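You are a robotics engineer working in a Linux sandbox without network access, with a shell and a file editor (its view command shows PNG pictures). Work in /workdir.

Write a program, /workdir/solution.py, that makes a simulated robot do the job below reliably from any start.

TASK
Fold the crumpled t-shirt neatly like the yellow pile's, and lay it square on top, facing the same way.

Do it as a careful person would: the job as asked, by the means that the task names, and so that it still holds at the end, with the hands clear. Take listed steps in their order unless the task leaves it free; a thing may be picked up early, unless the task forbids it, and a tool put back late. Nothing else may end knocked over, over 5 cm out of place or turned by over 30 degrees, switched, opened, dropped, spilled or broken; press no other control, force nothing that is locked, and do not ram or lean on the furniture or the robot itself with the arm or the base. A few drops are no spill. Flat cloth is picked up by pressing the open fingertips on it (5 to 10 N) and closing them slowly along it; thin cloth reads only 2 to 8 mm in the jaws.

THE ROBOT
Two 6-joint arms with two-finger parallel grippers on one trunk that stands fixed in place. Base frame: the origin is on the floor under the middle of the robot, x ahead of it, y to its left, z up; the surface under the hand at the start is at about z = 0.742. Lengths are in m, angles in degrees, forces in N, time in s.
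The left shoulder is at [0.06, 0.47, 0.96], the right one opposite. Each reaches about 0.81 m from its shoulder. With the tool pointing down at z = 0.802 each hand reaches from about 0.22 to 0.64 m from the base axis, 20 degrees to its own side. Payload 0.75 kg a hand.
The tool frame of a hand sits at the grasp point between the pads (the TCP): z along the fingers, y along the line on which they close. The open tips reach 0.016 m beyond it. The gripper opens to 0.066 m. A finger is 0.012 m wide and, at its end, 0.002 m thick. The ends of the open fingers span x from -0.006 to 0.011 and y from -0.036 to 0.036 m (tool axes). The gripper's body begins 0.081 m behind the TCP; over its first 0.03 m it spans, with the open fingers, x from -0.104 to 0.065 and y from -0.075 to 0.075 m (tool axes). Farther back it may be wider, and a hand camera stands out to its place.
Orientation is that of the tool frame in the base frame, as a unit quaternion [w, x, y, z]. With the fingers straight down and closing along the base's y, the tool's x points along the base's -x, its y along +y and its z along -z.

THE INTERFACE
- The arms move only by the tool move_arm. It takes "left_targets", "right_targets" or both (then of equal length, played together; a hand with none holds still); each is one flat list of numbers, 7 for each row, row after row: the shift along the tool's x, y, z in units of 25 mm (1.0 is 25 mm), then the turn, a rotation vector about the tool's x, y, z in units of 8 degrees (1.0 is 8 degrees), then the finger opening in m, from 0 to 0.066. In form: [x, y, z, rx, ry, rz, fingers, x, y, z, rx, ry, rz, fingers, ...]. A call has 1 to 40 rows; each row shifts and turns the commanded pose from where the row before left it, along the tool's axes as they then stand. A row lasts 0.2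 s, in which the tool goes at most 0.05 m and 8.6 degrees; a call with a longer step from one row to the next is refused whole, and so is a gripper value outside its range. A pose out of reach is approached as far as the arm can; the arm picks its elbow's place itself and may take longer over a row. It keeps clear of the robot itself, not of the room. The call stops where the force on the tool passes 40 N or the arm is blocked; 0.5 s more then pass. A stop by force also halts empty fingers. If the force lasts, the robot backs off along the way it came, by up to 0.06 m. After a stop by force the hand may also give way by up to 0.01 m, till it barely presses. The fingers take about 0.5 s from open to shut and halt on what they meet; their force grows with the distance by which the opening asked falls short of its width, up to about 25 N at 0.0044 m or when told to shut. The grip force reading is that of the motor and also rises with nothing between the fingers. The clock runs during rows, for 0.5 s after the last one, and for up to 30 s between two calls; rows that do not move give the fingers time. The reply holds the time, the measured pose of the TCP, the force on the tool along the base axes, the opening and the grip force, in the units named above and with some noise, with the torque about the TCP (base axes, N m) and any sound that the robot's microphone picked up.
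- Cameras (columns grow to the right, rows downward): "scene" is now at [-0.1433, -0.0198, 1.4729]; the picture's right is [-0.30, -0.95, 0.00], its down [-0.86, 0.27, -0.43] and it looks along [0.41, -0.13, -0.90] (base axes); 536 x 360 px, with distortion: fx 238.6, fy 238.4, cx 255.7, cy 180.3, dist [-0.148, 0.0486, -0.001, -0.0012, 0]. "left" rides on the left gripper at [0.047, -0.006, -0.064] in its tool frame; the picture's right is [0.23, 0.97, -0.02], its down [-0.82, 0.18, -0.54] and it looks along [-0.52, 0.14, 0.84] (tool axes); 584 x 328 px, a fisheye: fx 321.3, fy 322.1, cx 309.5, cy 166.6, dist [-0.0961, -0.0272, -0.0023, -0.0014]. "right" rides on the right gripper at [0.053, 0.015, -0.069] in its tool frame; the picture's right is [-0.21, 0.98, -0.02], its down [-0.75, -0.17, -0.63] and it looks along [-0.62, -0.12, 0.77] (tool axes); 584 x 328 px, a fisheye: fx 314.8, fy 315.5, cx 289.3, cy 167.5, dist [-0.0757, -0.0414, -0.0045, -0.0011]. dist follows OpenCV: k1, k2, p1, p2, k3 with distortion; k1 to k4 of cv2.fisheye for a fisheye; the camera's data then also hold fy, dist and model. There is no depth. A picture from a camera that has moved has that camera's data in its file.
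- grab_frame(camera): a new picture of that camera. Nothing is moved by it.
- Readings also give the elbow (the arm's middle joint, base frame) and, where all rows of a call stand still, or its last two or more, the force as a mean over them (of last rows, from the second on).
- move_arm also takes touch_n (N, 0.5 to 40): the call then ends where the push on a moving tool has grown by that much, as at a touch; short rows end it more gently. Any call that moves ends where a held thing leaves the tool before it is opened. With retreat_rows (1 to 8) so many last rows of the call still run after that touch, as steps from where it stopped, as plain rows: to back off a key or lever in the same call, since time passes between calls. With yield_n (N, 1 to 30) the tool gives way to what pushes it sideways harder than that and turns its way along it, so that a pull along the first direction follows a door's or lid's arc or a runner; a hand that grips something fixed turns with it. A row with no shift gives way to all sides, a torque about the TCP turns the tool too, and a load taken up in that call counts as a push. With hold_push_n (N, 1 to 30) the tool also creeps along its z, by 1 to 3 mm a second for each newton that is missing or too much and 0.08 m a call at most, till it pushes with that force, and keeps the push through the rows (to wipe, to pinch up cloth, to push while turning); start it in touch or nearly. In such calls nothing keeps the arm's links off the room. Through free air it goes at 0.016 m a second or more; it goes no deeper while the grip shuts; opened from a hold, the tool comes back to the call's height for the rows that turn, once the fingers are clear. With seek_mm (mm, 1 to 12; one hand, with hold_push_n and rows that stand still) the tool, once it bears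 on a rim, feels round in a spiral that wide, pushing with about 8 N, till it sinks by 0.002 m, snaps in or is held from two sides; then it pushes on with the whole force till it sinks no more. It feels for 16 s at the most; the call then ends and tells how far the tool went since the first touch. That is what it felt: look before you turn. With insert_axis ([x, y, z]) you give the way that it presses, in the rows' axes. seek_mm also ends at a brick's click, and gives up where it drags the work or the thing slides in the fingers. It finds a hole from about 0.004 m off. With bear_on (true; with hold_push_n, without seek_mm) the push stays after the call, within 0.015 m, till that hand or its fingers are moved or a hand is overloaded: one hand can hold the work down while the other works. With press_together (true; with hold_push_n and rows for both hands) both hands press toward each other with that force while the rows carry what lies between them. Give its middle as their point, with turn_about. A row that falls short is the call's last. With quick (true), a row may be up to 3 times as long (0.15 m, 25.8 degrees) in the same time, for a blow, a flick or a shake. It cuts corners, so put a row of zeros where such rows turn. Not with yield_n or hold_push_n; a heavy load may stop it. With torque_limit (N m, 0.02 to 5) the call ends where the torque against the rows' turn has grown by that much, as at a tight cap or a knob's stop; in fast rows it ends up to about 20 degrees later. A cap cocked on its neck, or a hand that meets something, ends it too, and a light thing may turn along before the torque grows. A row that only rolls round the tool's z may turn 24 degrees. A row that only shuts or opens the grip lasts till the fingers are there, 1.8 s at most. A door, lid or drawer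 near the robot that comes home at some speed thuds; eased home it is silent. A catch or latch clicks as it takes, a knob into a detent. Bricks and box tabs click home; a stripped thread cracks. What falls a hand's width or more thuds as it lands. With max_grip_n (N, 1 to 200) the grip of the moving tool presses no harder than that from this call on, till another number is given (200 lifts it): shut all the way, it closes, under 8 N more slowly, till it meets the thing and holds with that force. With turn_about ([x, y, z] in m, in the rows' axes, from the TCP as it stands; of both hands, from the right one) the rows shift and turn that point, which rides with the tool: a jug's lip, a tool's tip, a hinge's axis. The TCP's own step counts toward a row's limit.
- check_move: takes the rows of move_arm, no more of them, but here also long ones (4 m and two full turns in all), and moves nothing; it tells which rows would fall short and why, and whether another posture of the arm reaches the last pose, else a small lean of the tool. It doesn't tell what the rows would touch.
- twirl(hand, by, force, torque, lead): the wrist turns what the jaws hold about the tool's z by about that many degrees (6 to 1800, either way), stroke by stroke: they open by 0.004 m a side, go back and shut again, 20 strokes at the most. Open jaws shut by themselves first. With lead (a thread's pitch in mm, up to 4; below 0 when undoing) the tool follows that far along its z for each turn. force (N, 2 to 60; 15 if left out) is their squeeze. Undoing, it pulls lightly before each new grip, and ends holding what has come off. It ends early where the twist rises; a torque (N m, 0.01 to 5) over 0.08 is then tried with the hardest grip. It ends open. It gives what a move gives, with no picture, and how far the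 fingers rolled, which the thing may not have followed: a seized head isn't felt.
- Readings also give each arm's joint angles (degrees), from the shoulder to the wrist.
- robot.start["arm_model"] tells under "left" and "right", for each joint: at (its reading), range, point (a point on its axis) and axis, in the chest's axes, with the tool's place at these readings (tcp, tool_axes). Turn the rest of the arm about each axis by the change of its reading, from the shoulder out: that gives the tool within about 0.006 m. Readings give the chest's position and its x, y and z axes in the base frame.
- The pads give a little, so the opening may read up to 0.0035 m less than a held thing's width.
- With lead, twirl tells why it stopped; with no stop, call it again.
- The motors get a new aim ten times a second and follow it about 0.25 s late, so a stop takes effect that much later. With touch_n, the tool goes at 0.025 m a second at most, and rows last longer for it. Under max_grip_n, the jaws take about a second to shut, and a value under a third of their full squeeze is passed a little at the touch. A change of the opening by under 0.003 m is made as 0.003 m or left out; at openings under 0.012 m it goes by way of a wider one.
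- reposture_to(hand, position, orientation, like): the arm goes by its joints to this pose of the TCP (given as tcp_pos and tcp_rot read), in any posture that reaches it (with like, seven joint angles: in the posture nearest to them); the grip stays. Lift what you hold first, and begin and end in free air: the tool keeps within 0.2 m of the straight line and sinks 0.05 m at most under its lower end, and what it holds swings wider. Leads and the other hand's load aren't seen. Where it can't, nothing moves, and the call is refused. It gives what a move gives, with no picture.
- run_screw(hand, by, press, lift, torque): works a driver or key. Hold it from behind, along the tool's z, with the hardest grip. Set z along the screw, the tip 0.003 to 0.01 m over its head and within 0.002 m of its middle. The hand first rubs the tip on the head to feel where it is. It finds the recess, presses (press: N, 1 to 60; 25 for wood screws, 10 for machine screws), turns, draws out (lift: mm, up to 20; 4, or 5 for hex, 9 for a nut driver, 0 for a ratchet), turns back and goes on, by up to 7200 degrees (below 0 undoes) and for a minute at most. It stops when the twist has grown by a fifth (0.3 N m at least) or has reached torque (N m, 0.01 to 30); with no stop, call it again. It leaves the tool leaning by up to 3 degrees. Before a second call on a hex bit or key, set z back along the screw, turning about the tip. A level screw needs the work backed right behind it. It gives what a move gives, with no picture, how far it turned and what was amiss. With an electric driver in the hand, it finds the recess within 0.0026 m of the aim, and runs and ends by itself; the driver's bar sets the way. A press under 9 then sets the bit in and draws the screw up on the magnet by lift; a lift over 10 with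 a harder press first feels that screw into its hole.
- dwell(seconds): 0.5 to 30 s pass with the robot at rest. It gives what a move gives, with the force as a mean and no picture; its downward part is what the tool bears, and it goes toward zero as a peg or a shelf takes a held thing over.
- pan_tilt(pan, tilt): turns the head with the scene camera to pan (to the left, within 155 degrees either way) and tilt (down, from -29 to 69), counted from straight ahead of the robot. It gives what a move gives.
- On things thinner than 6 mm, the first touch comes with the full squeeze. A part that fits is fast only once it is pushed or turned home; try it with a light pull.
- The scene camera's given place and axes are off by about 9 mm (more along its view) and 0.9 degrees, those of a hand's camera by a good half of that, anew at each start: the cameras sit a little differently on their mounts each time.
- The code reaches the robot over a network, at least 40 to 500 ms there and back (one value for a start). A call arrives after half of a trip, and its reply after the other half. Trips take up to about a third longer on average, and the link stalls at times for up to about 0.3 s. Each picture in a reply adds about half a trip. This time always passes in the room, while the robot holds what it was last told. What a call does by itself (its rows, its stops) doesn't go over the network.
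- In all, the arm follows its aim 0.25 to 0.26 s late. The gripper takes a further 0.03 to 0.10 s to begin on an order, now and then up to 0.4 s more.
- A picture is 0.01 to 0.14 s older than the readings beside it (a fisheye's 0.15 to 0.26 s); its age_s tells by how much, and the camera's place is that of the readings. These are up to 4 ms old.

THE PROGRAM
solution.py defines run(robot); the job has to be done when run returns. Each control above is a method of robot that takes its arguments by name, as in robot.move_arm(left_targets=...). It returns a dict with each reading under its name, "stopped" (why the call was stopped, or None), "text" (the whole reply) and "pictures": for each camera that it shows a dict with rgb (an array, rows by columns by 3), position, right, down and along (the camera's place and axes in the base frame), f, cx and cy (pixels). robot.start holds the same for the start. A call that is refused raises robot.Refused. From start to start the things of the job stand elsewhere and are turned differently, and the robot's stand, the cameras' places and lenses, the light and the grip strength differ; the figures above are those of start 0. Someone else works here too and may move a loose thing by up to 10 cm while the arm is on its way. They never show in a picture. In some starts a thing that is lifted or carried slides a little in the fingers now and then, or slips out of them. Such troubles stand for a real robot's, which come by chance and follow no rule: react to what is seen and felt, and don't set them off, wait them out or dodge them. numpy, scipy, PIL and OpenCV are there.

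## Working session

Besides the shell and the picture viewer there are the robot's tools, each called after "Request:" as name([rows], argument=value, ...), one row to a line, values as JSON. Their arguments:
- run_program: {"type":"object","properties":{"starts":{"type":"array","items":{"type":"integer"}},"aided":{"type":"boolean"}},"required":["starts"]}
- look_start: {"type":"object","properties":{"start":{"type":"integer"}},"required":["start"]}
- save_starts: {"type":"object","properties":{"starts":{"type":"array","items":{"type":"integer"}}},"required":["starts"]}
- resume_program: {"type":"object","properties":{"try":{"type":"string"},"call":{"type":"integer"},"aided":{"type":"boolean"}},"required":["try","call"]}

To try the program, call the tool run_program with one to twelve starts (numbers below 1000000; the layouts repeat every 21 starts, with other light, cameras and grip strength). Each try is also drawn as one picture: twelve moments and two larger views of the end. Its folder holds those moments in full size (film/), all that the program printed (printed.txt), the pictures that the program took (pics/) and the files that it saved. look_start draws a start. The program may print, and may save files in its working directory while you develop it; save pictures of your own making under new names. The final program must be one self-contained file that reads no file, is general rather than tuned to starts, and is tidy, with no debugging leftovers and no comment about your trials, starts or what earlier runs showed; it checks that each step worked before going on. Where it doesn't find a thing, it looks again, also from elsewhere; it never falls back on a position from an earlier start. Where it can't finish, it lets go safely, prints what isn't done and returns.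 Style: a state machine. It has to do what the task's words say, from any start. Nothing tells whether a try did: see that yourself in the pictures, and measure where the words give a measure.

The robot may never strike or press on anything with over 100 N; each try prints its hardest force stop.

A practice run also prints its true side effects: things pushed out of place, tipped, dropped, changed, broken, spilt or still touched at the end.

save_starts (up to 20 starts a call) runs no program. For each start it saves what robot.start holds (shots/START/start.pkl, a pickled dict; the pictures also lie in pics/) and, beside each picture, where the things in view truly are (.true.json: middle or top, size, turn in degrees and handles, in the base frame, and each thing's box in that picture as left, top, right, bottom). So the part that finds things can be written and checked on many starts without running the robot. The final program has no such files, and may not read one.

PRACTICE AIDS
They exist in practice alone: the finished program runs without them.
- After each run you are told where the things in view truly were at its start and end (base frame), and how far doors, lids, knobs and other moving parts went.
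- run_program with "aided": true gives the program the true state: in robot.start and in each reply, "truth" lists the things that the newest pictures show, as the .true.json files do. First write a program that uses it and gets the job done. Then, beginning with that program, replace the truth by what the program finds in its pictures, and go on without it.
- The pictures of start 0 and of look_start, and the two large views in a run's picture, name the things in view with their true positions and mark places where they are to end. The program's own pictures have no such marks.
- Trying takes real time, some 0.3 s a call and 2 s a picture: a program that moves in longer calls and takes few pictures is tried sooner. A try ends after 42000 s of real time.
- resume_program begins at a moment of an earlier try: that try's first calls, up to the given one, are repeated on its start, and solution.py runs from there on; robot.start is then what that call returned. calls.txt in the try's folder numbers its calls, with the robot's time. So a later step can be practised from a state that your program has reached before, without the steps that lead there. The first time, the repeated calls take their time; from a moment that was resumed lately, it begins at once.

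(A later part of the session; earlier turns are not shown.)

```bash
cd /workdir && cat src/40_bench.py dev/ex.py dev/e6.py dev/build.sh dev/wrap.py dev/mkstate.py
```

```text
# ---------------------------------------------------------------- looking, touching, pinching

ROUGH_TABLE_Z = 0.742
PARKED = {LEFT: waypoint((0.27, 0.52), 1.04, 0, 0, WIDE), RIGHT: waypoint((0.27, -0.60), 1.06, 0, 0, WIDE)}
SIGHTING_PLACES = [{LEFT: (0.30, 0.38), RIGHT: (0.32, -0.48)}, {LEFT: (0.55, 0.33), RIGHT: (0.30, -0.22)},
                   {LEFT: (0.42, 0.30), RIGHT: (0.35, -0.03)}, {LEFT: (0.45, 0.10), RIGHT: (0.52, -0.25)},
                   {LEFT: (0.29, 0.10), RIGHT: (0.58, -0.48)}]


class Bench:
    """The robot at the table: what it has measured there and its basic handling of cloth."""

    def __init__(self, robot):
        self.robot, self.arms = robot, Arms(robot)
        self.cam = self.pile = self.view = None
        self.table_z, self.pile_height = ROUGH_TABLE_Z, 0.04

    def picture(self):
        picture = self.robot.grab_frame(camera="scene")["pictures"]["scene"]
        return {**(self.cam or picture), "rgb": picture["rgb"]}

    def over(self, xy, height, yaw, pitch=0.0, opening=SHUT):
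        return waypoint(xy, self.table_z + height, yaw, pitch, opening)

    def go(self, paths, **options):
        if not self.arms.move(paths, **options):
            raise Setback(f"a move fell short ({self.arms.reading['stopped'] or 'out of reach'})")

    def park(self):
        goal = self.arms.goal
        away = [hand for hand in HANDS if np.linalg.norm(goal[hand][:3] - PARKED[hand][:3]) > 0.01]
        if away:
            self.go({hand: [changed(goal[hand], z=max(goal[hand][2], self.table_z + 0.12)),
                            changed(PARKED[hand], opening=goal[hand][5])] for hand in away}, speed=0.4, quick=True)

    def look(self):
        """Looks at the table with the hands out of the way. Returns the loose shirt's mask."""
        self.park()
        cam = self.picture()
        self.view = TopView(cam, self.table_z + 0.005)
        self.pile = find_pile(TopView(cam, self.table_z + self.pile_height)) or self.pile
        if self.pile is None:
            raise Setback("the pile is not in view")
        pieces = self.view.cloth(self.pile.cover(self.view, self.table_z))
        if not pieces:
            raise Setback("the loose shirt is not in view")
        return pieces[0]

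    def calibrate(self):
        """Shows the fingertips to the scene camera at several places to find its true pose."""
        self.cam = None
        self.arms.offset = {hand: np.zeros(2) for hand in HANDS}
        self.park()
        empty, sightings = self.picture(), []
        for places in SIGHTING_PLACES:
            self.go({hand: [self.over(xy, 0.115, 0, 0, WIDE)] for hand, xy in places.items()})
            cam = self.picture()
            for hand in HANDS:
                pos, rot = self.arms.read_pose(hand)
                shift = find_fingers(cam, empty["rgb"], pos, rot, self.arms.width(hand))
                if shift is not None:
                    sightings.append((hand, self.arms.tip(hand), project(cam, self.arms.tip(hand)) + shift))
        if min(sum(s[0] == hand for s in sightings) for hand in HANDS) < 3:
            raise Setback("the fingertips were not seen")
        cam, offset, misfit = fit_camera(empty, sightings)
        if misfit > 2:
            raise Setback("the fingertips' sightings don't agree")
        self.cam, self.arms.offset = cam, offset

    def touch(self, hand, xy, highest, lowest):
        """The height of what lies at a place, by two touches that agree."""
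        pose = stance(hand, at(xy, self.table_z + lowest))
        if pose is None:
            raise Setback("a place to touch is out of reach")
        self.go({hand: [self.over(xy, highest + 0.06, *pose, 0.03), self.over(xy, highest, *pose, 0.03)]})
        heights = [np.inf]
        for _ in range(8):
            if self.arms.move({hand: [self.over(xy, lowest, *pose, 0.03)]}, touch_n=4):
                break
            heights.append(self.arms.tip(hand)[2])
            if abs(heights[-1] - heights[-2]) < 0.0015:
                return heights[-1]
        raise Setback("nothing was felt where a surface should be")

    def pinch(self, grips, opening=0.035, height=0.0):
        """Pinches cloth; grips gives (place, yaw, pitch) by hand. With no height, the tips press on the table."""
        arms = self.arms

        def above(hand, lift, correction=(0, 0)):
            xy, yaw, pitch = grips[hand]
            return self.over(xy + correction, height + lift, yaw, pitch, opening)

        self.go({hand: [above(hand, 0.10)] for hand in grips}, speed=0.4, quick=True)
        self.go({hand: [above(hand, 0.025)] for hand in grips})
        lag = {hand: above(hand, 0.025)[:3] - arms.tip(hand) for hand in grips}
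        skid = {hand: 0.003 * direction(bearing(hand, grips[hand][0])) for hand in grips}
        self.go({hand: [above(hand, 0.003 + lag[hand][2], lag[hand][:2] - skid[hand])] for hand in grips}, speed=0.08)
        still = {hand: arms.goal[hand] for hand in grips}
        shut = {hand: changed(still[hand], opening=SHUT) for hand in grips}
        if height:
            arms.play([shut])
        else:
            arms.play([still, still, still, shut, shut, shut], hold_push_n=6)
        arms.resume_from_readings(list(grips))
        if not all(arms.holds(hand) for hand in grips):
            raise Setback("a pinch came up empty")

    def let_go(self, opening=0.04):
        """Opens the shut hands and draws them back along their fingers."""
        goal = self.arms.goal
        hands = [hand for hand in HANDS if goal[hand][5] == SHUT]
        if hands:
            clear = {hand: goal[hand][:3] - 0.06 * tool_pose(hand, goal[hand])[1][:, 2] for hand in hands}
            self.go({hand: [changed(goal[hand], opening=opening),
                            changed(goal[hand], xy=clear[hand], z=clear[hand][2], opening=opening)] for hand in hands})


def setup(robot):
    global b, arms
    b = Bench(robot); arms = b.arms; restore(b)
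def grip(h, xy, yaw=None, pitch=0, z=0):
    xy = np.array(xy); return (xy, *stance(h, at(xy, b.table_z + z), yaw, pitch))
def arc(h, g, e, rise, h1=0.015):
    out = []
    for a in np.radians(np.arange(20, 181, 20)):
        k = (1 - np.cos(a)) / 2; t = a / np.pi
        out.append(b.over(g[0] + k * (e[0] - g[0]), rise * np.sin(a) + h1 * t, g[1] + t * (e[1] - g[1]), g[2] + t * (e[2] - g[2])))
    return out
def swing(h, end, rise):
    g = arms.goal[h]; out = []
    for t in np.arange(1, 10) / 9:
        w = g + t * (end - g); k = (1 - np.cos(np.pi * t)) / 2
        out.append(changed(w, xy=g[:2] + k * (end[:2] - g[:2]), z=w[2] + rise * np.sin(np.pi * t)))
    return out
def clamp(h, edge, inward, depth=0.03, roll=50):
    d = direction(inward); z = 0.033 * np.sin(np.radians(roll))
    def w(along, up, o=WIDE): return changed(b.over(np.array(edge) + along * d, z + up, inward - 90, 0, o), roll=roll)
    b.go({h: [w(-0.01, 0.1)]}, speed=0.4, quick=True)
    b.go({h: [w(-0.005, 0.02)]})
    lag = w(-0.005, 0.02)[:3] - arms.tip(h); print('LAG', lag)
    b.go({h: [w(-0.005, lag[2] + 0.001), w(depth, lag[2] + 0.001)]}, speed=0.06)
    b.picture()
    b.go({h: [w(depth, lag[2] + 0.001, SHUT)]})
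def tow(h, pts, speed=0.12):
    b.go({h: [changed(b.over((x, y), z, f - 90), roll=r) for x, y, z, f, r in pts]}, smooth=True, speed=speed); b.picture()
def half(h):
    mask = b.look()
    pts = GRID[mask]; ym = (pts[:, 1].min() + pts[:, 1].max()) / 2 - 0.005
    xs = pts[np.abs(pts[:, 1] - ym) < 0.01][:, 0]; x0, x1 = xs.min() + 0.013, xs.max() - 0.019
    print('STRIP', ym, x0, x1)
    g = {LEFT: grip(LEFT, (x1, ym), -90, 25), RIGHT: grip(RIGHT, (x0, ym), 90, 30)}
    b.pinch(g)
    def both(*pts): return {LEFT: [b.over((x1 + 0.008, ym - d), z, -90, 25 + 19 * k) for d, z, k in pts], RIGHT: [b.over((x0 - 0.008, ym - d), z, g[RIGHT][1] + k * (90 - g[RIGHT][1]), g[RIGHT][2] + k * (25 - g[RIGHT][2])) for d, z, k in pts]}
    b.go(both((0, 0.03, 0), (0, h + 0.012, 0)), smooth=True, speed=0.15); b.picture()
    b.go(both((0.15, h + 0.012, 0.5)), smooth=True, speed=0.15); b.picture()
    b.go(both((0.22, h - 0.04, 0.8), (0.29, 0.035, 1)), smooth=True, speed=0.15)
    b.let_go(0.03)
    b.look()
def iron(h, pts, yaw):
    for xy in pts:
        g = grip(h, xy, yaw)
        b.go({h: [b.over(g[0], 0.06, g[1], g[2], 0.035)]}, speed=0.4, quick=True)
        b.go({h: [b.over(g[0], 0.006, g[1], g[2], 0.035)]}, speed=0.12)
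        b.go({h: [b.over(g[0], 0.06, g[1], g[2], 0.035)]})
def run(robot):
    setup(robot)
    ym, x0, x1, h = 0.178, 0.291, 0.434, 0.08
    g = {LEFT: grip(LEFT, (x1, ym), -90, 25), RIGHT: grip(RIGHT, (x0, ym), 90, 30)}
    b.pinch(g)
    def both(*pts): return {LEFT: [b.over((x1 + 0.004, ym - d), z, -90, 25 + 19 * k) for d, z, k in pts], RIGHT: [b.over((x0 - 0.004, ym - d), z, g[RIGHT][1] + k * (90 - g[RIGHT][1]), g[RIGHT][2] + k * (25 - g[RIGHT][2])) for d, z, k in pts]}
    b.go(both((0, 0.03, 0), (0.03, h + 0.012, 0), (0.15, h + 0.012, 0.5)), smooth=True, speed=0.15); b.picture()
    b.go(both((0.25, h, 0.8), (0.30, 0.04, 1)), smooth=True, speed=0.15)
    b.let_go(0.03)
    mask = b.look(); pts = GRID[mask]
    xm = 0.362; y0 = pts[np.abs(pts[:, 0] - xm) < 0.01][:, 1].min(); print('GEO', xm, y0)
    clamp(RIGHT, (xm, y0), 100, 0.025, 35)
    tow(RIGHT, [(xm + 0.03, y0 + 0.015, 0.07, 105, 35), (0.5, -0.13, 0.07, 125, 35), (0.62, -0.16, 0.07, 145, 30), (0.65, -0.175, 0.035, 145, 30)])
    b.let_go(0.05)
    b.look()
#!/bin/bash
# build.sh [experiment.py ...] : src + experiment + logging wrapper
cd /workdir; cat src/*.py "$@" dev/wrap.py > solution.py; python3 -m py_compile solution.py


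# ======== practice logging ========
import pickle as _pickle, time as _time, builtins as _bi
np.set_printoptions(precision=3, suppress=True, linewidth=200)
_EV = []
def print(*a, **k):
    with open('log.txt', 'a') as f: _bi.print(*a, file=f)
def note(kind, **k):
    _EV.append(dict(kind=kind, **k)); _pickle.dump(_EV, open('ev.pkl', 'wb'))
class _Proxy:
    def __init__(s, r): s._r = r; s.n = 0; s.truth = None; s.t = r.start.get('t', 0); s.w0 = _time.time()
    def __getattr__(s, name):
        f = getattr(s._r, name)
        if name in ('start', 'Refused'): return f
        def g(**k):
            r = f(**k); s.n += 1; s.t = r.get('t', s.t)
            if name == 'grab_frame':
                s.truth = r.get('truth')
            if name == 'move_arm':
                hs = [h for h in HANDS if h + '_targets' in k]
                odd = [l for l in r['text'].split('\n') if not l.startswith(('left_', 'right_', 'chest', 'head', 't:', 'left joints', 'right joints', 'stops so far'))]
                print(f"  #{s.n} t={s.t} w={_time.time()-s.w0:.0f} rows={len(k[hs[0]+'_targets'])//7}", {a: b for a, b in k.items() if 'targets' not in a} or '', odd or '')
                for h in hs:
                    A = _ARMS[0]
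                    print('      ', h[0], 'goal', A.goal[h][:5], 'err', np.round((np.array(r[h+'_tcp_pos']) - A.sent[h][0]) * 1e3), 'F', r[h+'_ft_force'], 'w', r[h+'_gripper_width'], r[h+'_grasp_force'])
            return {a: b for a, b in r.items() if a != 'truth'}
        return g
_ARMS = []
_ai = Arms.__init__
def _ai2(s, r): _ai(s, r); _ARMS[:] = [s]
Arms.__init__ = _ai2
_bp = Bench.picture
def _bp2(s):
    c = _bp(s)
    if s.cam is not None:
        import sys
        who = '/'.join(sys._getframe(i).f_code.co_name for i in (2, 1))
        print(f'  picture {len(_EV)} call #{s.robot.n} {who}')
        note('pic', who=who, cam=c, zt=s.table_z, ph=s.pile_height, off=s.arms.offset, truth=s.robot.truth, n=s.robot.n, t=s.robot.t, goal=dict(s.arms.goal), sent=dict(s.arms.sent),
             pile=None if s.pile is None else (s.pile.centre, s.pile.facing, s.pile.scale, s.pile.top))
    return c
Bench.picture = _bp2
_pi = Bench.pinch
def _pi2(s, grips, *a, **k):
    print('  pinch', grips, a, k); note('pinch', grips=grips); return _pi(s, grips, *a, **k)
Bench.pinch = _pi2
_run = run
def run(robot):
    try: _run(_Proxy(robot))
    except Exception:
        import traceback; print(traceback.format_exc()); _bi.print('CRASH')
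# mkstate.py RUNDIR EVINDEX : writes dev/state.py with the bench state at that picture, prints the call number
import sys,pickle,base64
ev=pickle.load(open(f'/workdir/runs/{sys.argv[1]}/ev.pkl','rb'))
i=int(sys.argv[2]); e=ev[i] if i>=0 else [x for x in ev if x['kind']=='pic'][i]
d={k:e[k] for k in ('zt','ph','off','goal','sent','pile','n')}; d['cam']={k:v for k,v in e['cam'].items() if k!='rgb'}; d['memo']=e.get('memo')
open('/workdir/dev/state.py','w').write(f'''
import pickle as _p, base64 as _b
_ST = _p.loads(_b.b64decode({base64.b64encode(pickle.dumps(d))!r}))
def restore(b):
    s = _ST; b.cam, b.table_z, b.pile_height = s['cam'], s['zt'], s['ph']
    b.arms.offset, b.arms.goal, b.arms.sent = s['off'], {{h: np.r_[g, 0][:7] for h, g in s['goal'].items()}}, dict(s['sent'])
    b.pile = Pile(*s['pile']); b.robot.n = s['n']
''')
print('call',e['n'],'pile',e['pile'])
```

```bash
cd /workdir && cat dev/e5.py dev/var.py dev/all.py dev/show.py dev/seq.py dev/end.py dev/viz.py; cat dev/piles.json; ls runs runs/019_start4 runs/019_start4/film
```

```text
def mirrored(point, side): return np.multiply(point, [1, side])

def tip_grip(mask, toward, inset=0.018):
    pts = GRID[mask]; end = pts[(pts @ toward).argmax()]
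    near = pts[np.linalg.norm(pts - end, axis=1) < 0.05]
    return end + inset * unit(near.mean(0) - end)

def corner_grip(mask, lie, point, outward, side, inset=0.02):
    p = lie.place(mirrored(point, side)); d = unit(p - lie.place(mirrored(np.array(point) - 0.005 * unit(outward), side)))
    return tip_grip(mask & (np.linalg.norm(GRID - p, axis=2) < 0.07), d, inset)

def edge_grip(mask, p, inset=0.015):
    rim = outline_of(grown(mask, -int(inset / CELL)))
    return rim[np.linalg.norm(rim - p, axis=1).argmin()]

def run(robot):
    b = Bench(robot); arms = b.arms; lib = crease_library()
    var = VARIANTS[int(round(robot.start['pictures']['scene']['f'] * 10))]
    print('VARIANT', var)
    robot.pan_tilt(pan=-5, tilt=50)
    b.calibrate(); mask = b.look()
    b.table_z = b.touch(LEFT, np.array([0.4, 0.36]), 0.025, -0.025)
    b.pile_height = b.touch(RIGHT, b.pile.place([0.02, 0]), 0.075, 0.005) - b.table_z
    print('TABLE', b.table_z, b.pile_height)
    def grip(h, xy, z=0):
        s = stance(h, at(xy, b.table_z + z)); return s and (xy, *s)
    def trail(h, xy, height=0):
        b.pinch({h: grip(h, xy, height)}, 0.05 if height else 0.035, height)
        g = arms.goal[h]
        a, e = ((0.36, -0.13, 0.52), (0.38, 0.40)) if h == LEFT else ((0.3, 0.18, 0.42), (0.48, -0.06))
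        b.go({h: [changed(g, z=g[2] + 0.1), b.over(a[:2], a[2], bearing(h, a)), b.over(e, 0.03, bearing(h, a))]})
        b.let_go()
    def spread(grips, length, rise, hang, fling):
        b.pinch(grips)
        y0 = np.clip(b.pile.place(FOLDED_OUTLINE)[:, 1].max() + 0.075, -0.17, -0.02)
        def both(*pts): return {LEFT: [b.over((x - rise * k, y0 + length), h + rise * (1 - k), -40) for x, h, k in pts], RIGHT: [b.over((x, y0), h, 45) for x, h, k in pts]}
        up = both((0.38 if fling else 0.6, hang + 0.04, 0))
        b.go({h: [changed(arms.goal[h], z=b.table_z + 0.12), up[h][0]] for h in HANDS})
        b.picture()
        if fling:
            P = both((0.44, hang + 0.04, 0), (0.58, hang + 0.04, 0), (0.70, hang + 0.02, 0), (0.70, hang - 0.10, 0.2), (0.64, hang - 0.21, 0.5), (0.57, 0.11, 0.7), (0.51, 0.09, 0.8), (0.46, 0.07, 0.9), (0.41, 0.055, 1), (0.37, 0.04, 1), (0.34, 0.025, 1), (0.32, 0.012, 1))
            arms.play([{h: P[h][i] for h in HANDS} for i in range(len(P[LEFT]))], quick=True)
        else:
            b.go(both((0.71, hang + 0.02, 0)))
            b.go(both((0.69, hang - 0.02, 0), (0.56, hang * 0.62, 0), (0.42, 0.09, 0.3), (0.32, 0.012, 1)), smooth=True)
        b.let_go()
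    trails = sides = 0
    for it in range(8):
      try:
        mask = b.look(); su = b.view.suns(mask); area = area_of(mask)
        if sides == 3 or it == 7: break
        lie = read_lies(outline_of(mask), su[0] if su else None, lib)[0] if area > 0.062 else None
        print('LOOK', it, round(area, 3), lie and round(lie.cost))
        opts = []; tops = []
        if lie and lie.cost < 140:
            for side in (1, -1):
                for name in (var[0], 'shoulder', 'cuff'):
                    pt = CUFF if name == 'cuff' else SHOULDER_SEAM
                    if lie.clearance(mirrored(pt, side)) < (0.02 if area < 0.11 else -0.03) or abs(depth_map(mask)(lie.place(mirrored(pt, side)))[0]) > 0.025: continue
                    L = grip(LEFT, corner_grip(mask, lie, CUFF, (-0.3, 1), side) if name == 'cuff' else edge_grip(mask, lie.place(mirrored(pt, side))))
                    if not L: continue
                    tops.append(L)
                    if lie.clearance(mirrored(HEM, side)) < -0.035 or abs(depth_map(mask)(lie.place(mirrored(HEM, side)))[0]) > 0.035: continue
                    R = grip(RIGHT, corner_grip(mask, lie, HEM, (-1, 1), side))
                    if R and L[0][1] - R[0][1] > 0.1: opts.append((0.3 * (name != var[0]) + (L[0][0] + R[0][0]) * (-1 if su else 1), name, {LEFT: L, RIGHT: R}))
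        if opts:
            _, name, grips = min(opts, key=lambda o: o[0]); print('ACTION side', name)
            spread(grips, *((0.28, 0.07) if name == 'cuff' else (0.335, 0.0)), 0.36, var[1]); sides += 1; trails = 0
        elif trails >= 2:
            print('ACTION diag')
            g = {LEFT: grip(LEFT, tip_grip(mask, [0, 1])), RIGHT: grip(RIGHT, tip_grip(mask, [0, -1]))}
            spread(g, np.linalg.norm(g[LEFT][0] - g[RIGHT][0]), 0, 0.28, False); trails = 0
        elif tops:
            print('ACTION trail top'); trail(LEFT, tops[0][0]); trails = 2
        elif trails == 1:
            print('ACTION trail tip'); pts = GRID[mask]; far = pts[np.linalg.norm(pts - last, axis=1).argmax()]
            trail(LEFT, tip_grip(mask, unit(far - last))); trails = 2
        else:
            print('ACTION trail heap'); eye = b.cam['position']; c = GRID[mask].mean(0); c = c + (eye[:2] - c) * 0.03 / 0.75
            h = LEFT if grip(LEFT, c, 0.03) else RIGHT
            trail(h, c, 0.032 if area < 0.05 else 0); trails = 1; last = np.array((0.38, 0.40) if h == LEFT else (0.48, -0.06))
      except Setback as e:
        print('SETBACK', e); b.let_go()
VARIANTS = {2386: ('cuff', 0), 2381: ('cuff', 1), 2841: ('shoulder', 0), 2405: ('shoulder', 1), 2930: ('cuff', 0), 2500: ('cuff', 1), 2910: ('shoulder', 0), 2333: ('shoulder', 1), 3333: ('cuff', 0), 2319: ('cuff', 1), 2758: ('shoulder', 0), 2766: ('shoulder', 1)}
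# all.py RUNDIR... : every picture of runs; looks as top views, others as raw crops
import sys; sys.path.insert(0,'/workdir/dev')
from env import *
ims=[]
res=float(os.environ.get('RES',0.00125)); X=eval(os.environ.get('X','(0.2,0.65)')); Y=eval(os.environ.get('Y','(-0.2,0.4)'))
C=eval(os.environ.get('C','(110,30,430,270)'))
for a in sys.argv[1:]:
    a,*first=a.split(':')
    ev=pickle.load(open(f'runs/{a}/ev.pkl','rb')); cv=None
    for i,e in enumerate(ev):
        if first and i<int(first[0])%len(ev): continue
        if e['kind']=='pinch' and cv is not None:
            for h,g in e['grips'].items(): cv.dot(g[0],(0,0,255) if h=='left' else (0,0,0),3)
        if e['kind']!='pic': continue
        if 'look' in e['who']:
            cv=Canvas(e['cam'],e['zt']+float(os.environ.get('DZ',0.008)),x=X,y=Y,res=res)
            cv.im=np.clip(cv.im*(230/np.percentile(cv.im,99)),0,255).astype(np.uint8); im=cv.im
            for t in (e['truth'] or []):
                if 'own_corners' in t and t.get('lies_open') is not None: cv.truth(t); print(a,i,{k:t[k] for k in ('own_corners','neck','top_z')})
        else:
            im=e['cam']['rgb'][C[1]:C[3],C[0]:C[2],::-1]; k=(X[1]-X[0])/res/im.shape[0]; im=cv2.resize(im,None,fx=k,fy=k,interpolation=cv2.INTER_CUBIC)
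            im=np.clip(im*(230/np.percentile(im,99)),0,255).astype(np.uint8)
        ims.append(lab(im,f'{a}:{i}#{e["n"]}'))
sheet(ims,min(len(ims),int(os.environ.get('COLS',3))),'m1.png')
# show.py RUN s:i s:i ... : large top views (RAW=1: raw pictures)
import sys; sys.path.insert(0,'/workdir/dev')
from env import *
run=sys.argv[1]; ims=[]
res=float(os.environ.get('RES',0.0015)); X=eval(os.environ.get('X','(0.17,0.77)')); Y=eval(os.environ.get('Y','(-0.25,0.45)'))
for a in sys.argv[2:]:
    s,i=a.split(':'); ev=pickle.load(open(f'runs/{run}_start{s}/ev.pkl','rb')); i=int(i); e=ev[i]
    if os.environ.get('RAW'):
        ims.append(lab(cv2.resize(e['cam']['rgb'][:,:,::-1],None,fx=1.6,fy=1.6,interpolation=cv2.INTER_CUBIC),a)); continue
    cv=Canvas(e['cam'],e['zt']+float(os.environ.get('DZ',0.005)),x=X,y=Y,res=res)
    g=np.percentile(cv.im,99); cv.im=np.clip(cv.im*(230/g),0,255).astype(np.uint8)
    lab(cv.im,f'{a}#{e["n"]}'); ims.append(cv.im)
    for t in (e['truth'] or []):
        if 'own_corners' in t and t.get('lies_open') is not None and os.environ.get('T'): cv.truth(t); print(a,{k:t[k] for k in ('own_corners','neck','lies_open','top_z')})
    for e2 in ev[i%len(ev)+1:]:
        if e2['kind']=='pic': break
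        if e2['kind']=='pinch':
            for h,g in e2['grips'].items():
                if g: cv.dot(g[0],(0,0,255) if h=='left' else (0,0,0),3)
sheet(ims,int(os.environ.get('COLS',3)),'m1.png')
# seq.py RUN starts... : top views of every look
import sys; sys.path.insert(0,'/workdir/dev')
from env import *
run=sys.argv[1]; rows=[]
res=float(os.environ.get('RES',0.004))
for s in sys.argv[2:]:
    ev=pickle.load(open(f'runs/{run}_start{s}/ev.pkl','rb')); ims=[]; cv=None
    for i,e in enumerate(ev):
        if e['kind']=='pic' and 'look' in e['who']:
            cv=Canvas(e['cam'],e['zt']+0.005,x=(0.17,0.80),y=(float(os.environ.get('Y0',-0.3)),0.5),res=res); lab(cv.im,f'{s}:{i}#{e["n"]}'); ims.append(cv.im)
            for t in (e['truth'] or []):
                if 'own_corners' in t and t.get('lies_open') is not None and os.environ.get('T'): cv.truth(t)
        if e['kind']=='pinch' and cv is not None:
            for h,g in e['grips'].items():
                if g: cv.dot(g[0],(0,0,255) if h=='left' else (0,0,0),2)
    rows.append(ims)
n=max(len(r) for r in rows)
cols=int(os.environ.get('COLS',n))
n=-(-n//cols)*cols
sheet([im for r in rows for im in r+[r[0]*0]*(n-len(r))],cols,'m1.png')
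import sys; sys.path.insert(0,'/workdir/dev')
from viz import *
ims=[]
for r in sys.argv[1:]:
    a=cv2.imread(sorted(glob.glob(f'runs/{r}/film/*.png'))[-1]); f=cv2.imread(f'runs/{r}/film.png')
    ims+=[cv2.resize(a[110:290,130:490],(800,400),interpolation=cv2.INTER_CUBIC),f[600:,640:]]
sheet(ims,2,'m1.png')
import json,cv2,numpy as np,glob,os,sys
def load(f):
    d=json.load(open(f[:-4]+'.json')); d={k:(np.array(v) if isinstance(v,list) else v) for k,v in d.items()}
    d['rgb']=cv2.imread(f)[:,:,::-1].copy(); return d
def project(c,P):
    Q=(np.asarray(P,float)-c['position'])@np.array([c['right'],c['down'],c['along']]).T
    k=c['dist']
    if c['model']=='fisheye':
        r=np.hypot(Q[...,0],Q[...,1])+1e-12; t=np.minimum(np.arctan2(r,Q[...,2]),1.25)
        s=t*(1+k[0]*t**2+k[1]*t**4+k[2]*t**6+k[3]*t**8)/r; x=Q[...,0]*s; y=Q[...,1]*s
    else:
        a=Q[...,0]/Q[...,2]; b=Q[...,1]/Q[...,2]; r2=a*a+b*b; s=1+k[0]*r2+k[1]*r2**2+k[4]*r2**3
        x=a*s+2*k[2]*a*b+k[3]*(r2+2*a*a); y=b*s+k[2]*(r2+2*b*b)+2*k[3]*a*b
    return np.stack([c['f']*x+c['cx'],c['fy']*y+c['cy']],-1)
def top(c,z,x=(0.1,0.95),y=(-0.9,0.8),res=0.003,grid=True):
    X,Y=np.meshgrid(np.arange(x[1],x[0],-res),np.arange(y[1],y[0],-res),indexing='ij')
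    uv=project(c,np.stack([X,Y,X*0+z],-1)).astype(np.float32)
    im=cv2.remap(c['rgb'],uv[...,0],uv[...,1],cv2.INTER_CUBIC)[:,:,::-1].copy()
    if grid:
        for gx in np.arange(np.ceil(x[0]*10),x[1]*10+.01)/10:
            for gy in np.arange(np.ceil(y[0]*10),y[1]*10+.01)/10:
                cv2.circle(im,(int(round((y[1]-gy)/res)),int(round((x[1]-gx)/res))),2 if abs(gy)<.01 and abs(gx-.5)<.01 else 1,(255,255,255) if abs(gy)>.01 else (0,0,255),-1)
    return im
def sheet(ims,cols,out,scale=1):
    H=max(i.shape[0] for i in ims); W=max(i.shape[1] for i in ims)
    ims=[cv2.copyMakeBorder(i,0,H-i.shape[0],0,W-i.shape[1],0) for i in ims]
    while len(ims)%cols: ims.append(ims[0]*0)
    m=np.vstack([np.hstack(ims[i:i+cols]) for i in range(0,len(ims),cols)])
    if scale!=1: m=cv2.resize(m,None,fx=scale,fy=scale,interpolation=cv2.INTER_AREA if scale<1 else cv2.INTER_CUBIC)
    cv2.imwrite(out,m)
def lab(im,t): cv2.putText(im,str(t),(4,16),0,0.55,(255,255,255),3); cv2.putText(im,str(t),(4,16),0,0.55,(0,0,200),1); return im
{"0": [[0.323, -0.268], 7.0], "1": [[0.505, -0.301], -5.0], "2": [[0.445, -0.505], 2.0], "4": [[0.351, -0.306], -28.0], "5": [[0.386, -0.427], -3.0], "6": [[0.321, -0.427], -19.0], "8": [[0.424, -0.266], 34.0], "9": [[0.392, -0.302], 10.0], "10": [[0.323, -0.483], -24.0], "11": [[0.47, -0.344], -5.0], "12": [[0.4, -0.508], -2.0], "13": [[0.463, -0.258], -10.0], "14": [[0.465, -0.431], -15.0], "15": [[0.329, -0.289], 19.0], "16": [[0.339, -0.306], 4.0], "17": [[0.463, -0.401], -7.0], "18": [[0.403, -0.37], -6.0], "19": [[0.304, -0.479], -13.0]}runs:
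002_start12
003_start0
004_start14
004_start2
004_start6
005_start0
005_start1
005_start10
005_start12
005_start14
005_start2
005_start3
005_start4
005_start5
005_start6
005_start8
005_start9
006_start14
006_start15
006_start19
006_start6
006_start7
006_start9
007_start0
007_start1
007_start11
007_start12
007_start13
007_start19
007_start2
007_start3
007_start4
007_start5
007_start7
007_start8
008_start4
009_start4
010_start4
011_start4
012_start4
013_start4
014_start4
015_start4
016_start4
017_start4
018_start4
019_start4

runs/019_start4:
calls.txt
ev.pkl
film
film.png
log.txt
pics
printed.txt
solution.py

runs/019_start4/film:
00_171s.png
01_182s.png
02_193s.png
03_195s.png
04_206s.png
05_206s.png
06_206s.png
07_214s.png
08_219s.png
09_225s.png
10_229s.png
11_229s.png
```

View /workdir/start0/pics/000_scene.png

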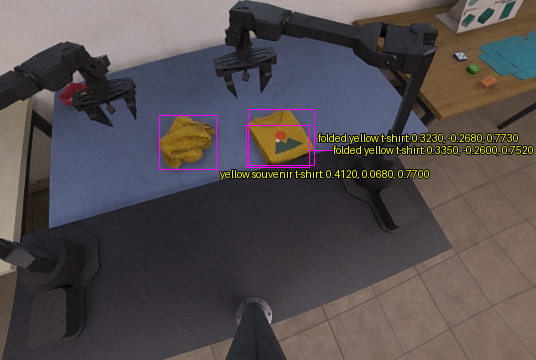

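```bash
cd /workdir && cat dev/env.py && cat runs/019_start4/printed.txt | head; python3 dev/all.py 015_start4 019_start4 && cp m1.png m2.png && python3 dev/end.py 015_start4 019_start4
```

```text
import sys,pickle,time; sys.path.insert(0,'/workdir/dev')
from viz import *
for _f in sorted(glob.glob('/workdir/src/*.py')): exec(compile(open(_f).read(),_f,'exec'))
np.set_printoptions(precision=3,suppress=True,linewidth=200)
class Canvas:
    def __init__(s,cam,z,x=(0.17,0.77),y=(-0.3,0.45),res=0.0025): s.x,s.y,s.res=x,y,res; s.im=top(cam,z,x,y,res)
    def px(s,p): p=np.atleast_2d(p); return np.round(np.stack([(s.y[1]-p[:,1])/s.res,(s.x[1]-p[:,0])/s.res],1)).astype(np.int32)
    def line(s,p,c,closed=True): cv2.polylines(s.im,[s.px(p)],closed,c,1,cv2.LINE_AA)
    def dot(s,p,c,r=3):
        for q in s.px(p): cv2.circle(s.im,tuple(int(v) for v in q),r,c,-1)
    def truth(s,t):
        s.dot(np.array(t['own_corners'][:2]),(255,0,0)); s.dot(np.array(t['own_corners'][2:]),(0,255,0)); s.dot(np.array(t['neck']),(255,0,255))
015_start4 2 {'own_corners': [[0.368, -0.029, 0.739], [0.41, -0.042, 0.739], [0.314, 0.295, 0.747], [0.435, 0.298, 0.738]], 'neck': [0.353, 0.381, 0.739], 'top_z': 0.762}
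015_start4 6 {'own_corners': [[0.358, -0.009, 0.745], [0.446, -0.002, 0.745], [0.369, -0.014, 0.762], [0.394, 0.005, 0.738]], 'neck': [0.349, 0.084, 0.739], 'top_z': 0.782}
019_start4 2 {'own_corners': [[0.367, -0.104, 0.739], [0.41, -0.118, 0.738], [0.317, -0.025, 0.742], [0.422, -0.001, 0.738]], 'neck': [0.35, 0.08, 0.739], 'top_z': 0.787}
019_start4 5 {'own_corners': [[0.623, -0.151, 0.738], [0.661, -0.14, 0.738], [0.531, -0.134, 0.743], [0.582, -0.04, 0.738]], 'neck': [0.476, -0.041, 0.739], 'top_z': 0.792}
```

View /workdir/m2.png

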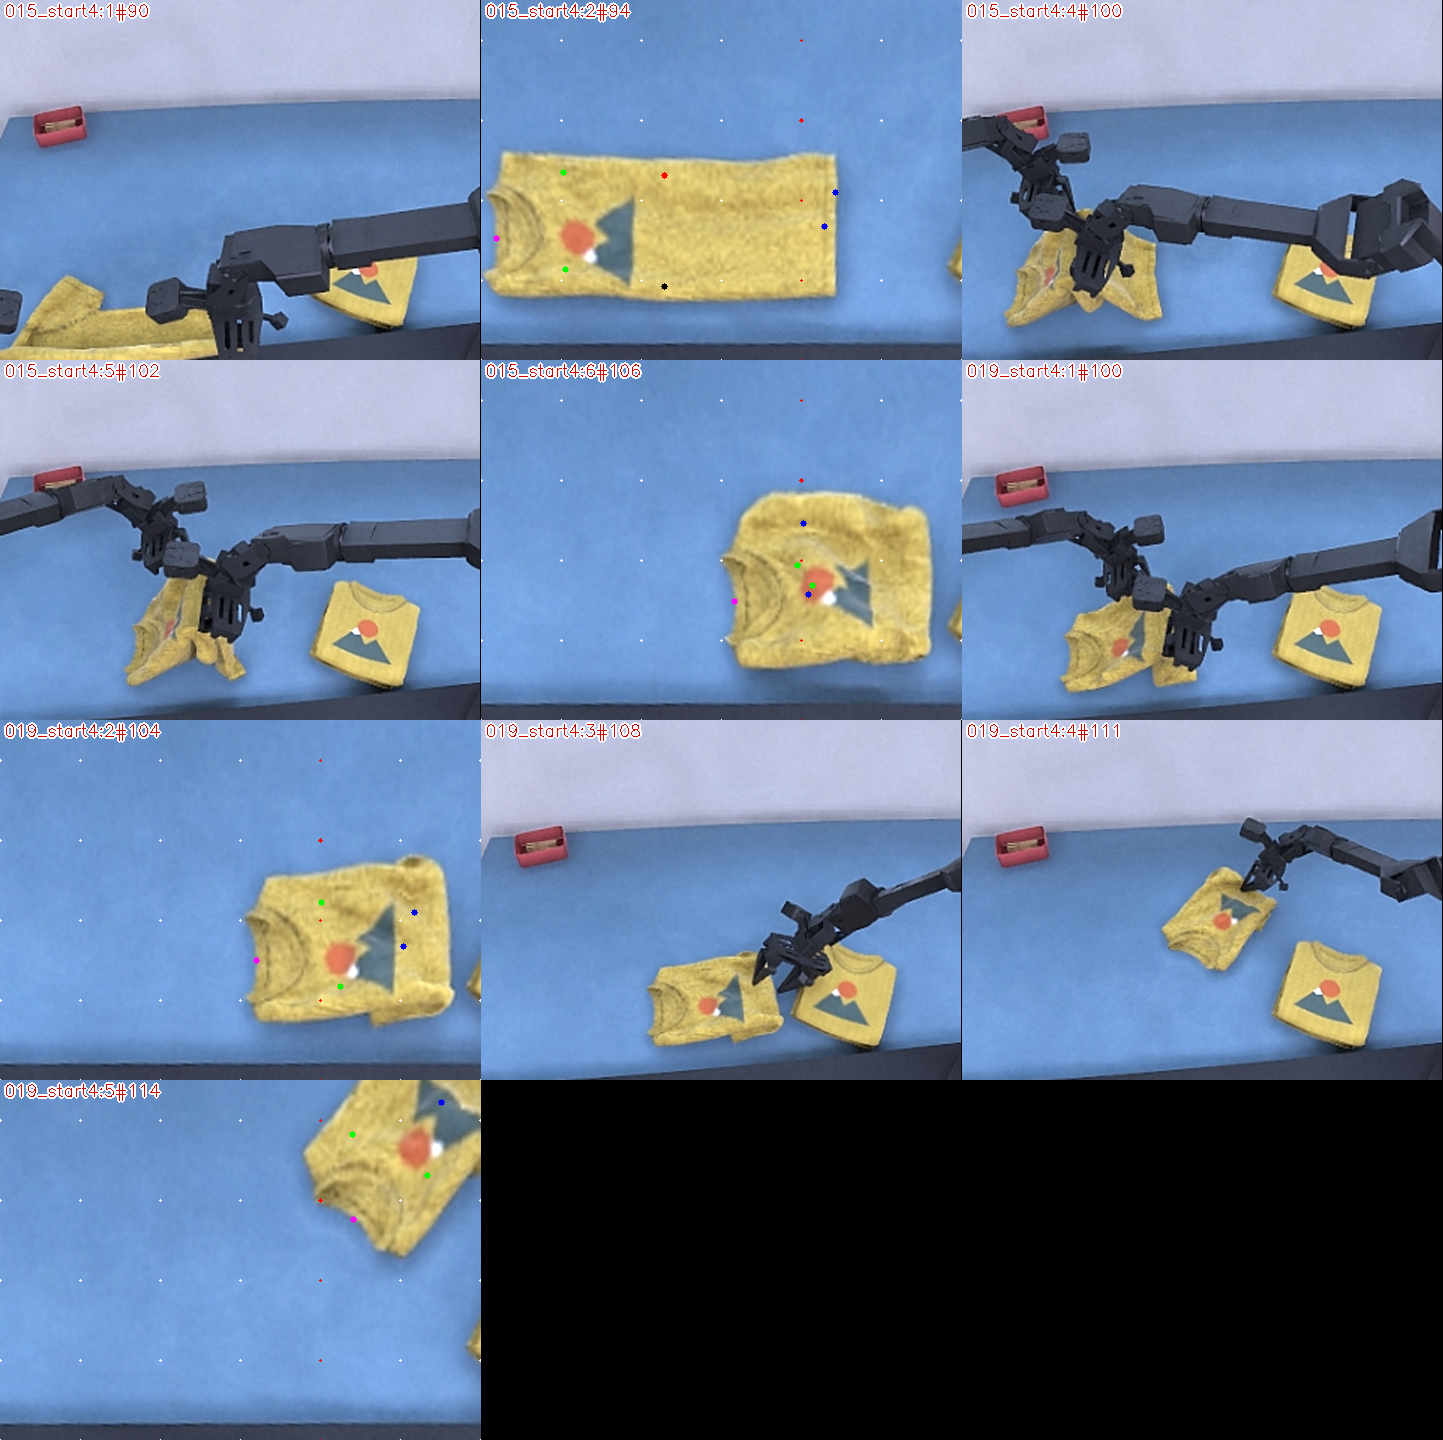

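View /workdir/m1.png

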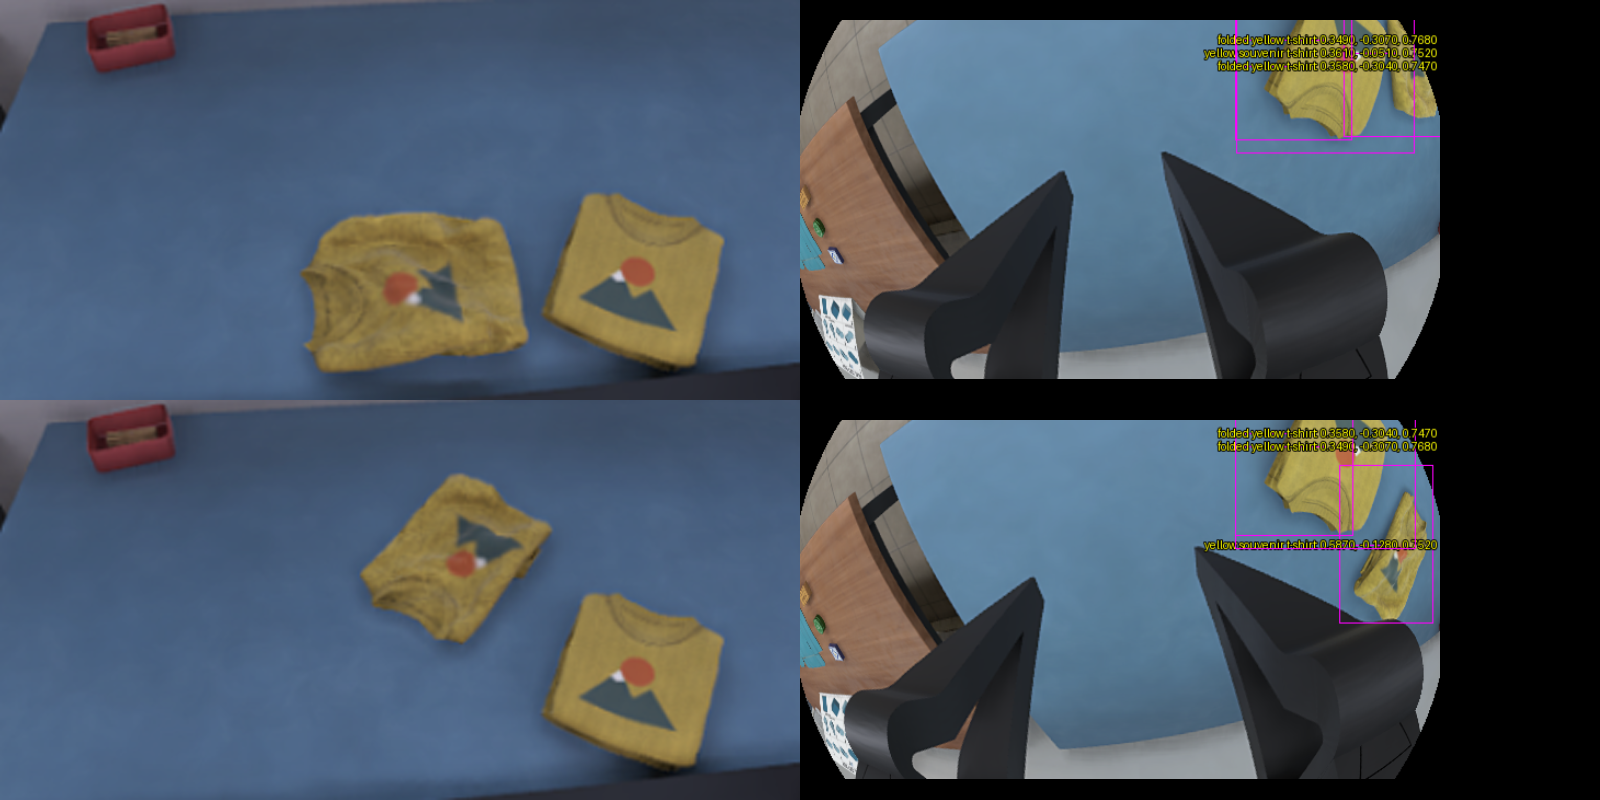

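```bash
cd /workdir && X="(0.2,0.8)" Y="(-0.3,0.45)" RES=0.0015 python3 dev/all.py 017_start4 018_start4; sed -n '/^def run/,/^# ====/p' runs/017_start4/solution.py | head -30; grep -v "^      " runs/017_start4/log.txt | head -40
```

```text
017_start4 1 {'own_corners': [[0.562, -0.121, 0.739], [0.614, -0.103, 0.739], [0.329, 0.118, 0.746], [0.439, 0.175, 0.738]], 'neck': [0.312, 0.207, 0.739], 'top_z': 0.762}
018_start4 0 {'own_corners': [[0.562, -0.121, 0.739], [0.614, -0.103, 0.739], [0.329, 0.118, 0.746], [0.439, 0.175, 0.738]], 'neck': [0.312, 0.207, 0.739], 'top_z': 0.762}
018_start4 4 {'own_corners': [[0.272, -0.07, 0.744], [0.332, 0.192, 0.739], [0.445, 0.164, 0.741], [0.459, -0.071, 0.751]], 'neck': [0.28, 0.057, 0.739], 'top_z': 0.784}
def run(robot):
    setup(robot)
    g = {LEFT: grip(LEFT, (0.53, 0.25), -90), RIGHT: grip(RIGHT, (0.515, -0.123), 90)}
    b.pinch(g)
    length = np.linalg.norm(g[LEFT][0] - g[RIGHT][0]) + 0.01; hang = 0.33
    n = direction(35); a = direction(125); C = np.array([0.62, -0.085])
    def both(*pts): return {LEFT: [b.over(C + (x - 0.525) * n + length * a, h, -55) for x, h in pts], RIGHT: [b.over(C + (x - 0.525) * n, h, 125) for x, h in pts]}
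    P = both((0.5, hang + 0.04), (0.60, hang + 0.02))
    b.go({h: [changed(arms.goal[h], z=b.table_z + 0.15)] + P[h] for h in HANDS}, smooth=True)
    b.go(both((0.58, hang - 0.02), (0.45, hang * 0.62), (0.33, 0.15), (0.235, 0.135)), smooth=True)
    b.go(both((0.30, 0.125), (0.38, 0.085), (0.45, 0.045), (0.525, 0.022)), smooth=True, speed=0.15)
    b.let_go()
    mask = b.look(); pts = GRID[mask]; U, V = pts @ a, pts @ n
    top = U > U.max() - 0.07; v0, v1 = V[top].min() + 0.013, V[top].max() - 0.02
    u0, u1 = (U[np.abs(V - v) < 0.004].max() - 0.016 for v in (v0, v1))
    print('GEO', u0, v0, u1, v1)
    g = {LEFT: grip(LEFT, u1 * a + v1 * n, 35, -25), RIGHT: grip(RIGHT, u0 * a + v0 * n, 35, 40)}
    b.pinch(g, 0.04)
    w = (v1 - v0) / 2 + 0.006; yc = 0.08
    def both(*pts): return {LEFT: [b.over((x, yc + w), h, 90, -30) for x, h in pts], RIGHT: [b.over((x, yc - w), h, 90, 30) for x, h in pts]}
    P = both((0.28, 0.43))
    b.go({h: [changed(arms.goal[h], z=b.table_z + 0.15)] + P[h] for h in HANDS}, smooth=True)
    b.picture()
    b.go(both((0.33, 0.39), (0.45, 0.26), (0.56, 0.17)), smooth=True)
    v = TopView(b.picture(), b.table_z + 0.005); xh = GRID[v.cloth(b.pile.cover(v, b.table_z))[0]][:, 0].min(); print('HEM', xh)
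    b.go(both((xh + 0.2, 0.18), (xh + 0.1, 0.12), (xh + 0.05, 0.07), (xh + 0.03, 0.03)), smooth=True, speed=0.15)
    b.let_go(0.03)
    b.look()


  pinch {'left': (array([0.53, 0.25]), np.float64(-90.0), np.float64(0.0)), 'right': (array([ 0.515, -0.123]), np.float64(90.0), np.float64(0.0))} () {}
  #84 t=173.1 w=2 rows=8 {'quick': True} 
  #85 t=174.2 w=3 rows=2  
  #86 t=175.3 w=13 rows=2  
  #87 t=177.9 w=81 rows=6 {'hold_push_n': 6} 
  #88 t=181.6 w=159 rows=15  
  #89 t=185.2 w=232 rows=14  
  #90 t=188.2 w=289 rows=11  
  #91 t=189.8 w=314 rows=3  
  #92 t=192.3 w=316 rows=9 {'quick': True} 
  picture 1 call #93 look/_bp2
GEO -0.018502507550303783 0.32041358046186075 -0.03756861823524611 0.45986038626608017
  pinch {'left': (array([0.398, 0.233]), np.float64(35.0), np.float64(-26.0)), 'right': (array([0.273, 0.169]), np.float64(40.0), np.float64(40.0))} (0.04,) {}
  #94 t=195.5 w=319 rows=10 {'quick': True} 
  #95 t=196.6 w=323 rows=2  ["right hand out of reach, approached as far as the arm can: row 2 (row 2: the arm would meet the robot's body; short by 0.031 m and 0.0 degrees)"]
Traceback (most recent call last):
  File "solution.py", line 795, in run
    try: _run(_Proxy(robot))
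  File "solution.py", line 735, in run
    b.pinch(g, 0.04)
    ~~~~~~~^^^^^^^^^
  File "solution.py", line 791, in _pi2
    print('  pinch', grips, a, k); note('pinch', grips=grips); return _pi(s, grips, *a, **k)
  File "solution.py", line 640, in pinch
    self.go({hand: [above(hand, 0.025)] for hand in grips})
    ~~~~~~~^^^^^^^^^^^^^^^^^^^^^^^^^^^^^^^^^^^^^^^^^^^^^^^^
  File "solution.py", line 573, in go
    raise Setback(f"a move fell short ({self.arms.reading['stopped'] or 'out of reach'})")
<run_path>.Setback: a move fell short (out of reach)
```

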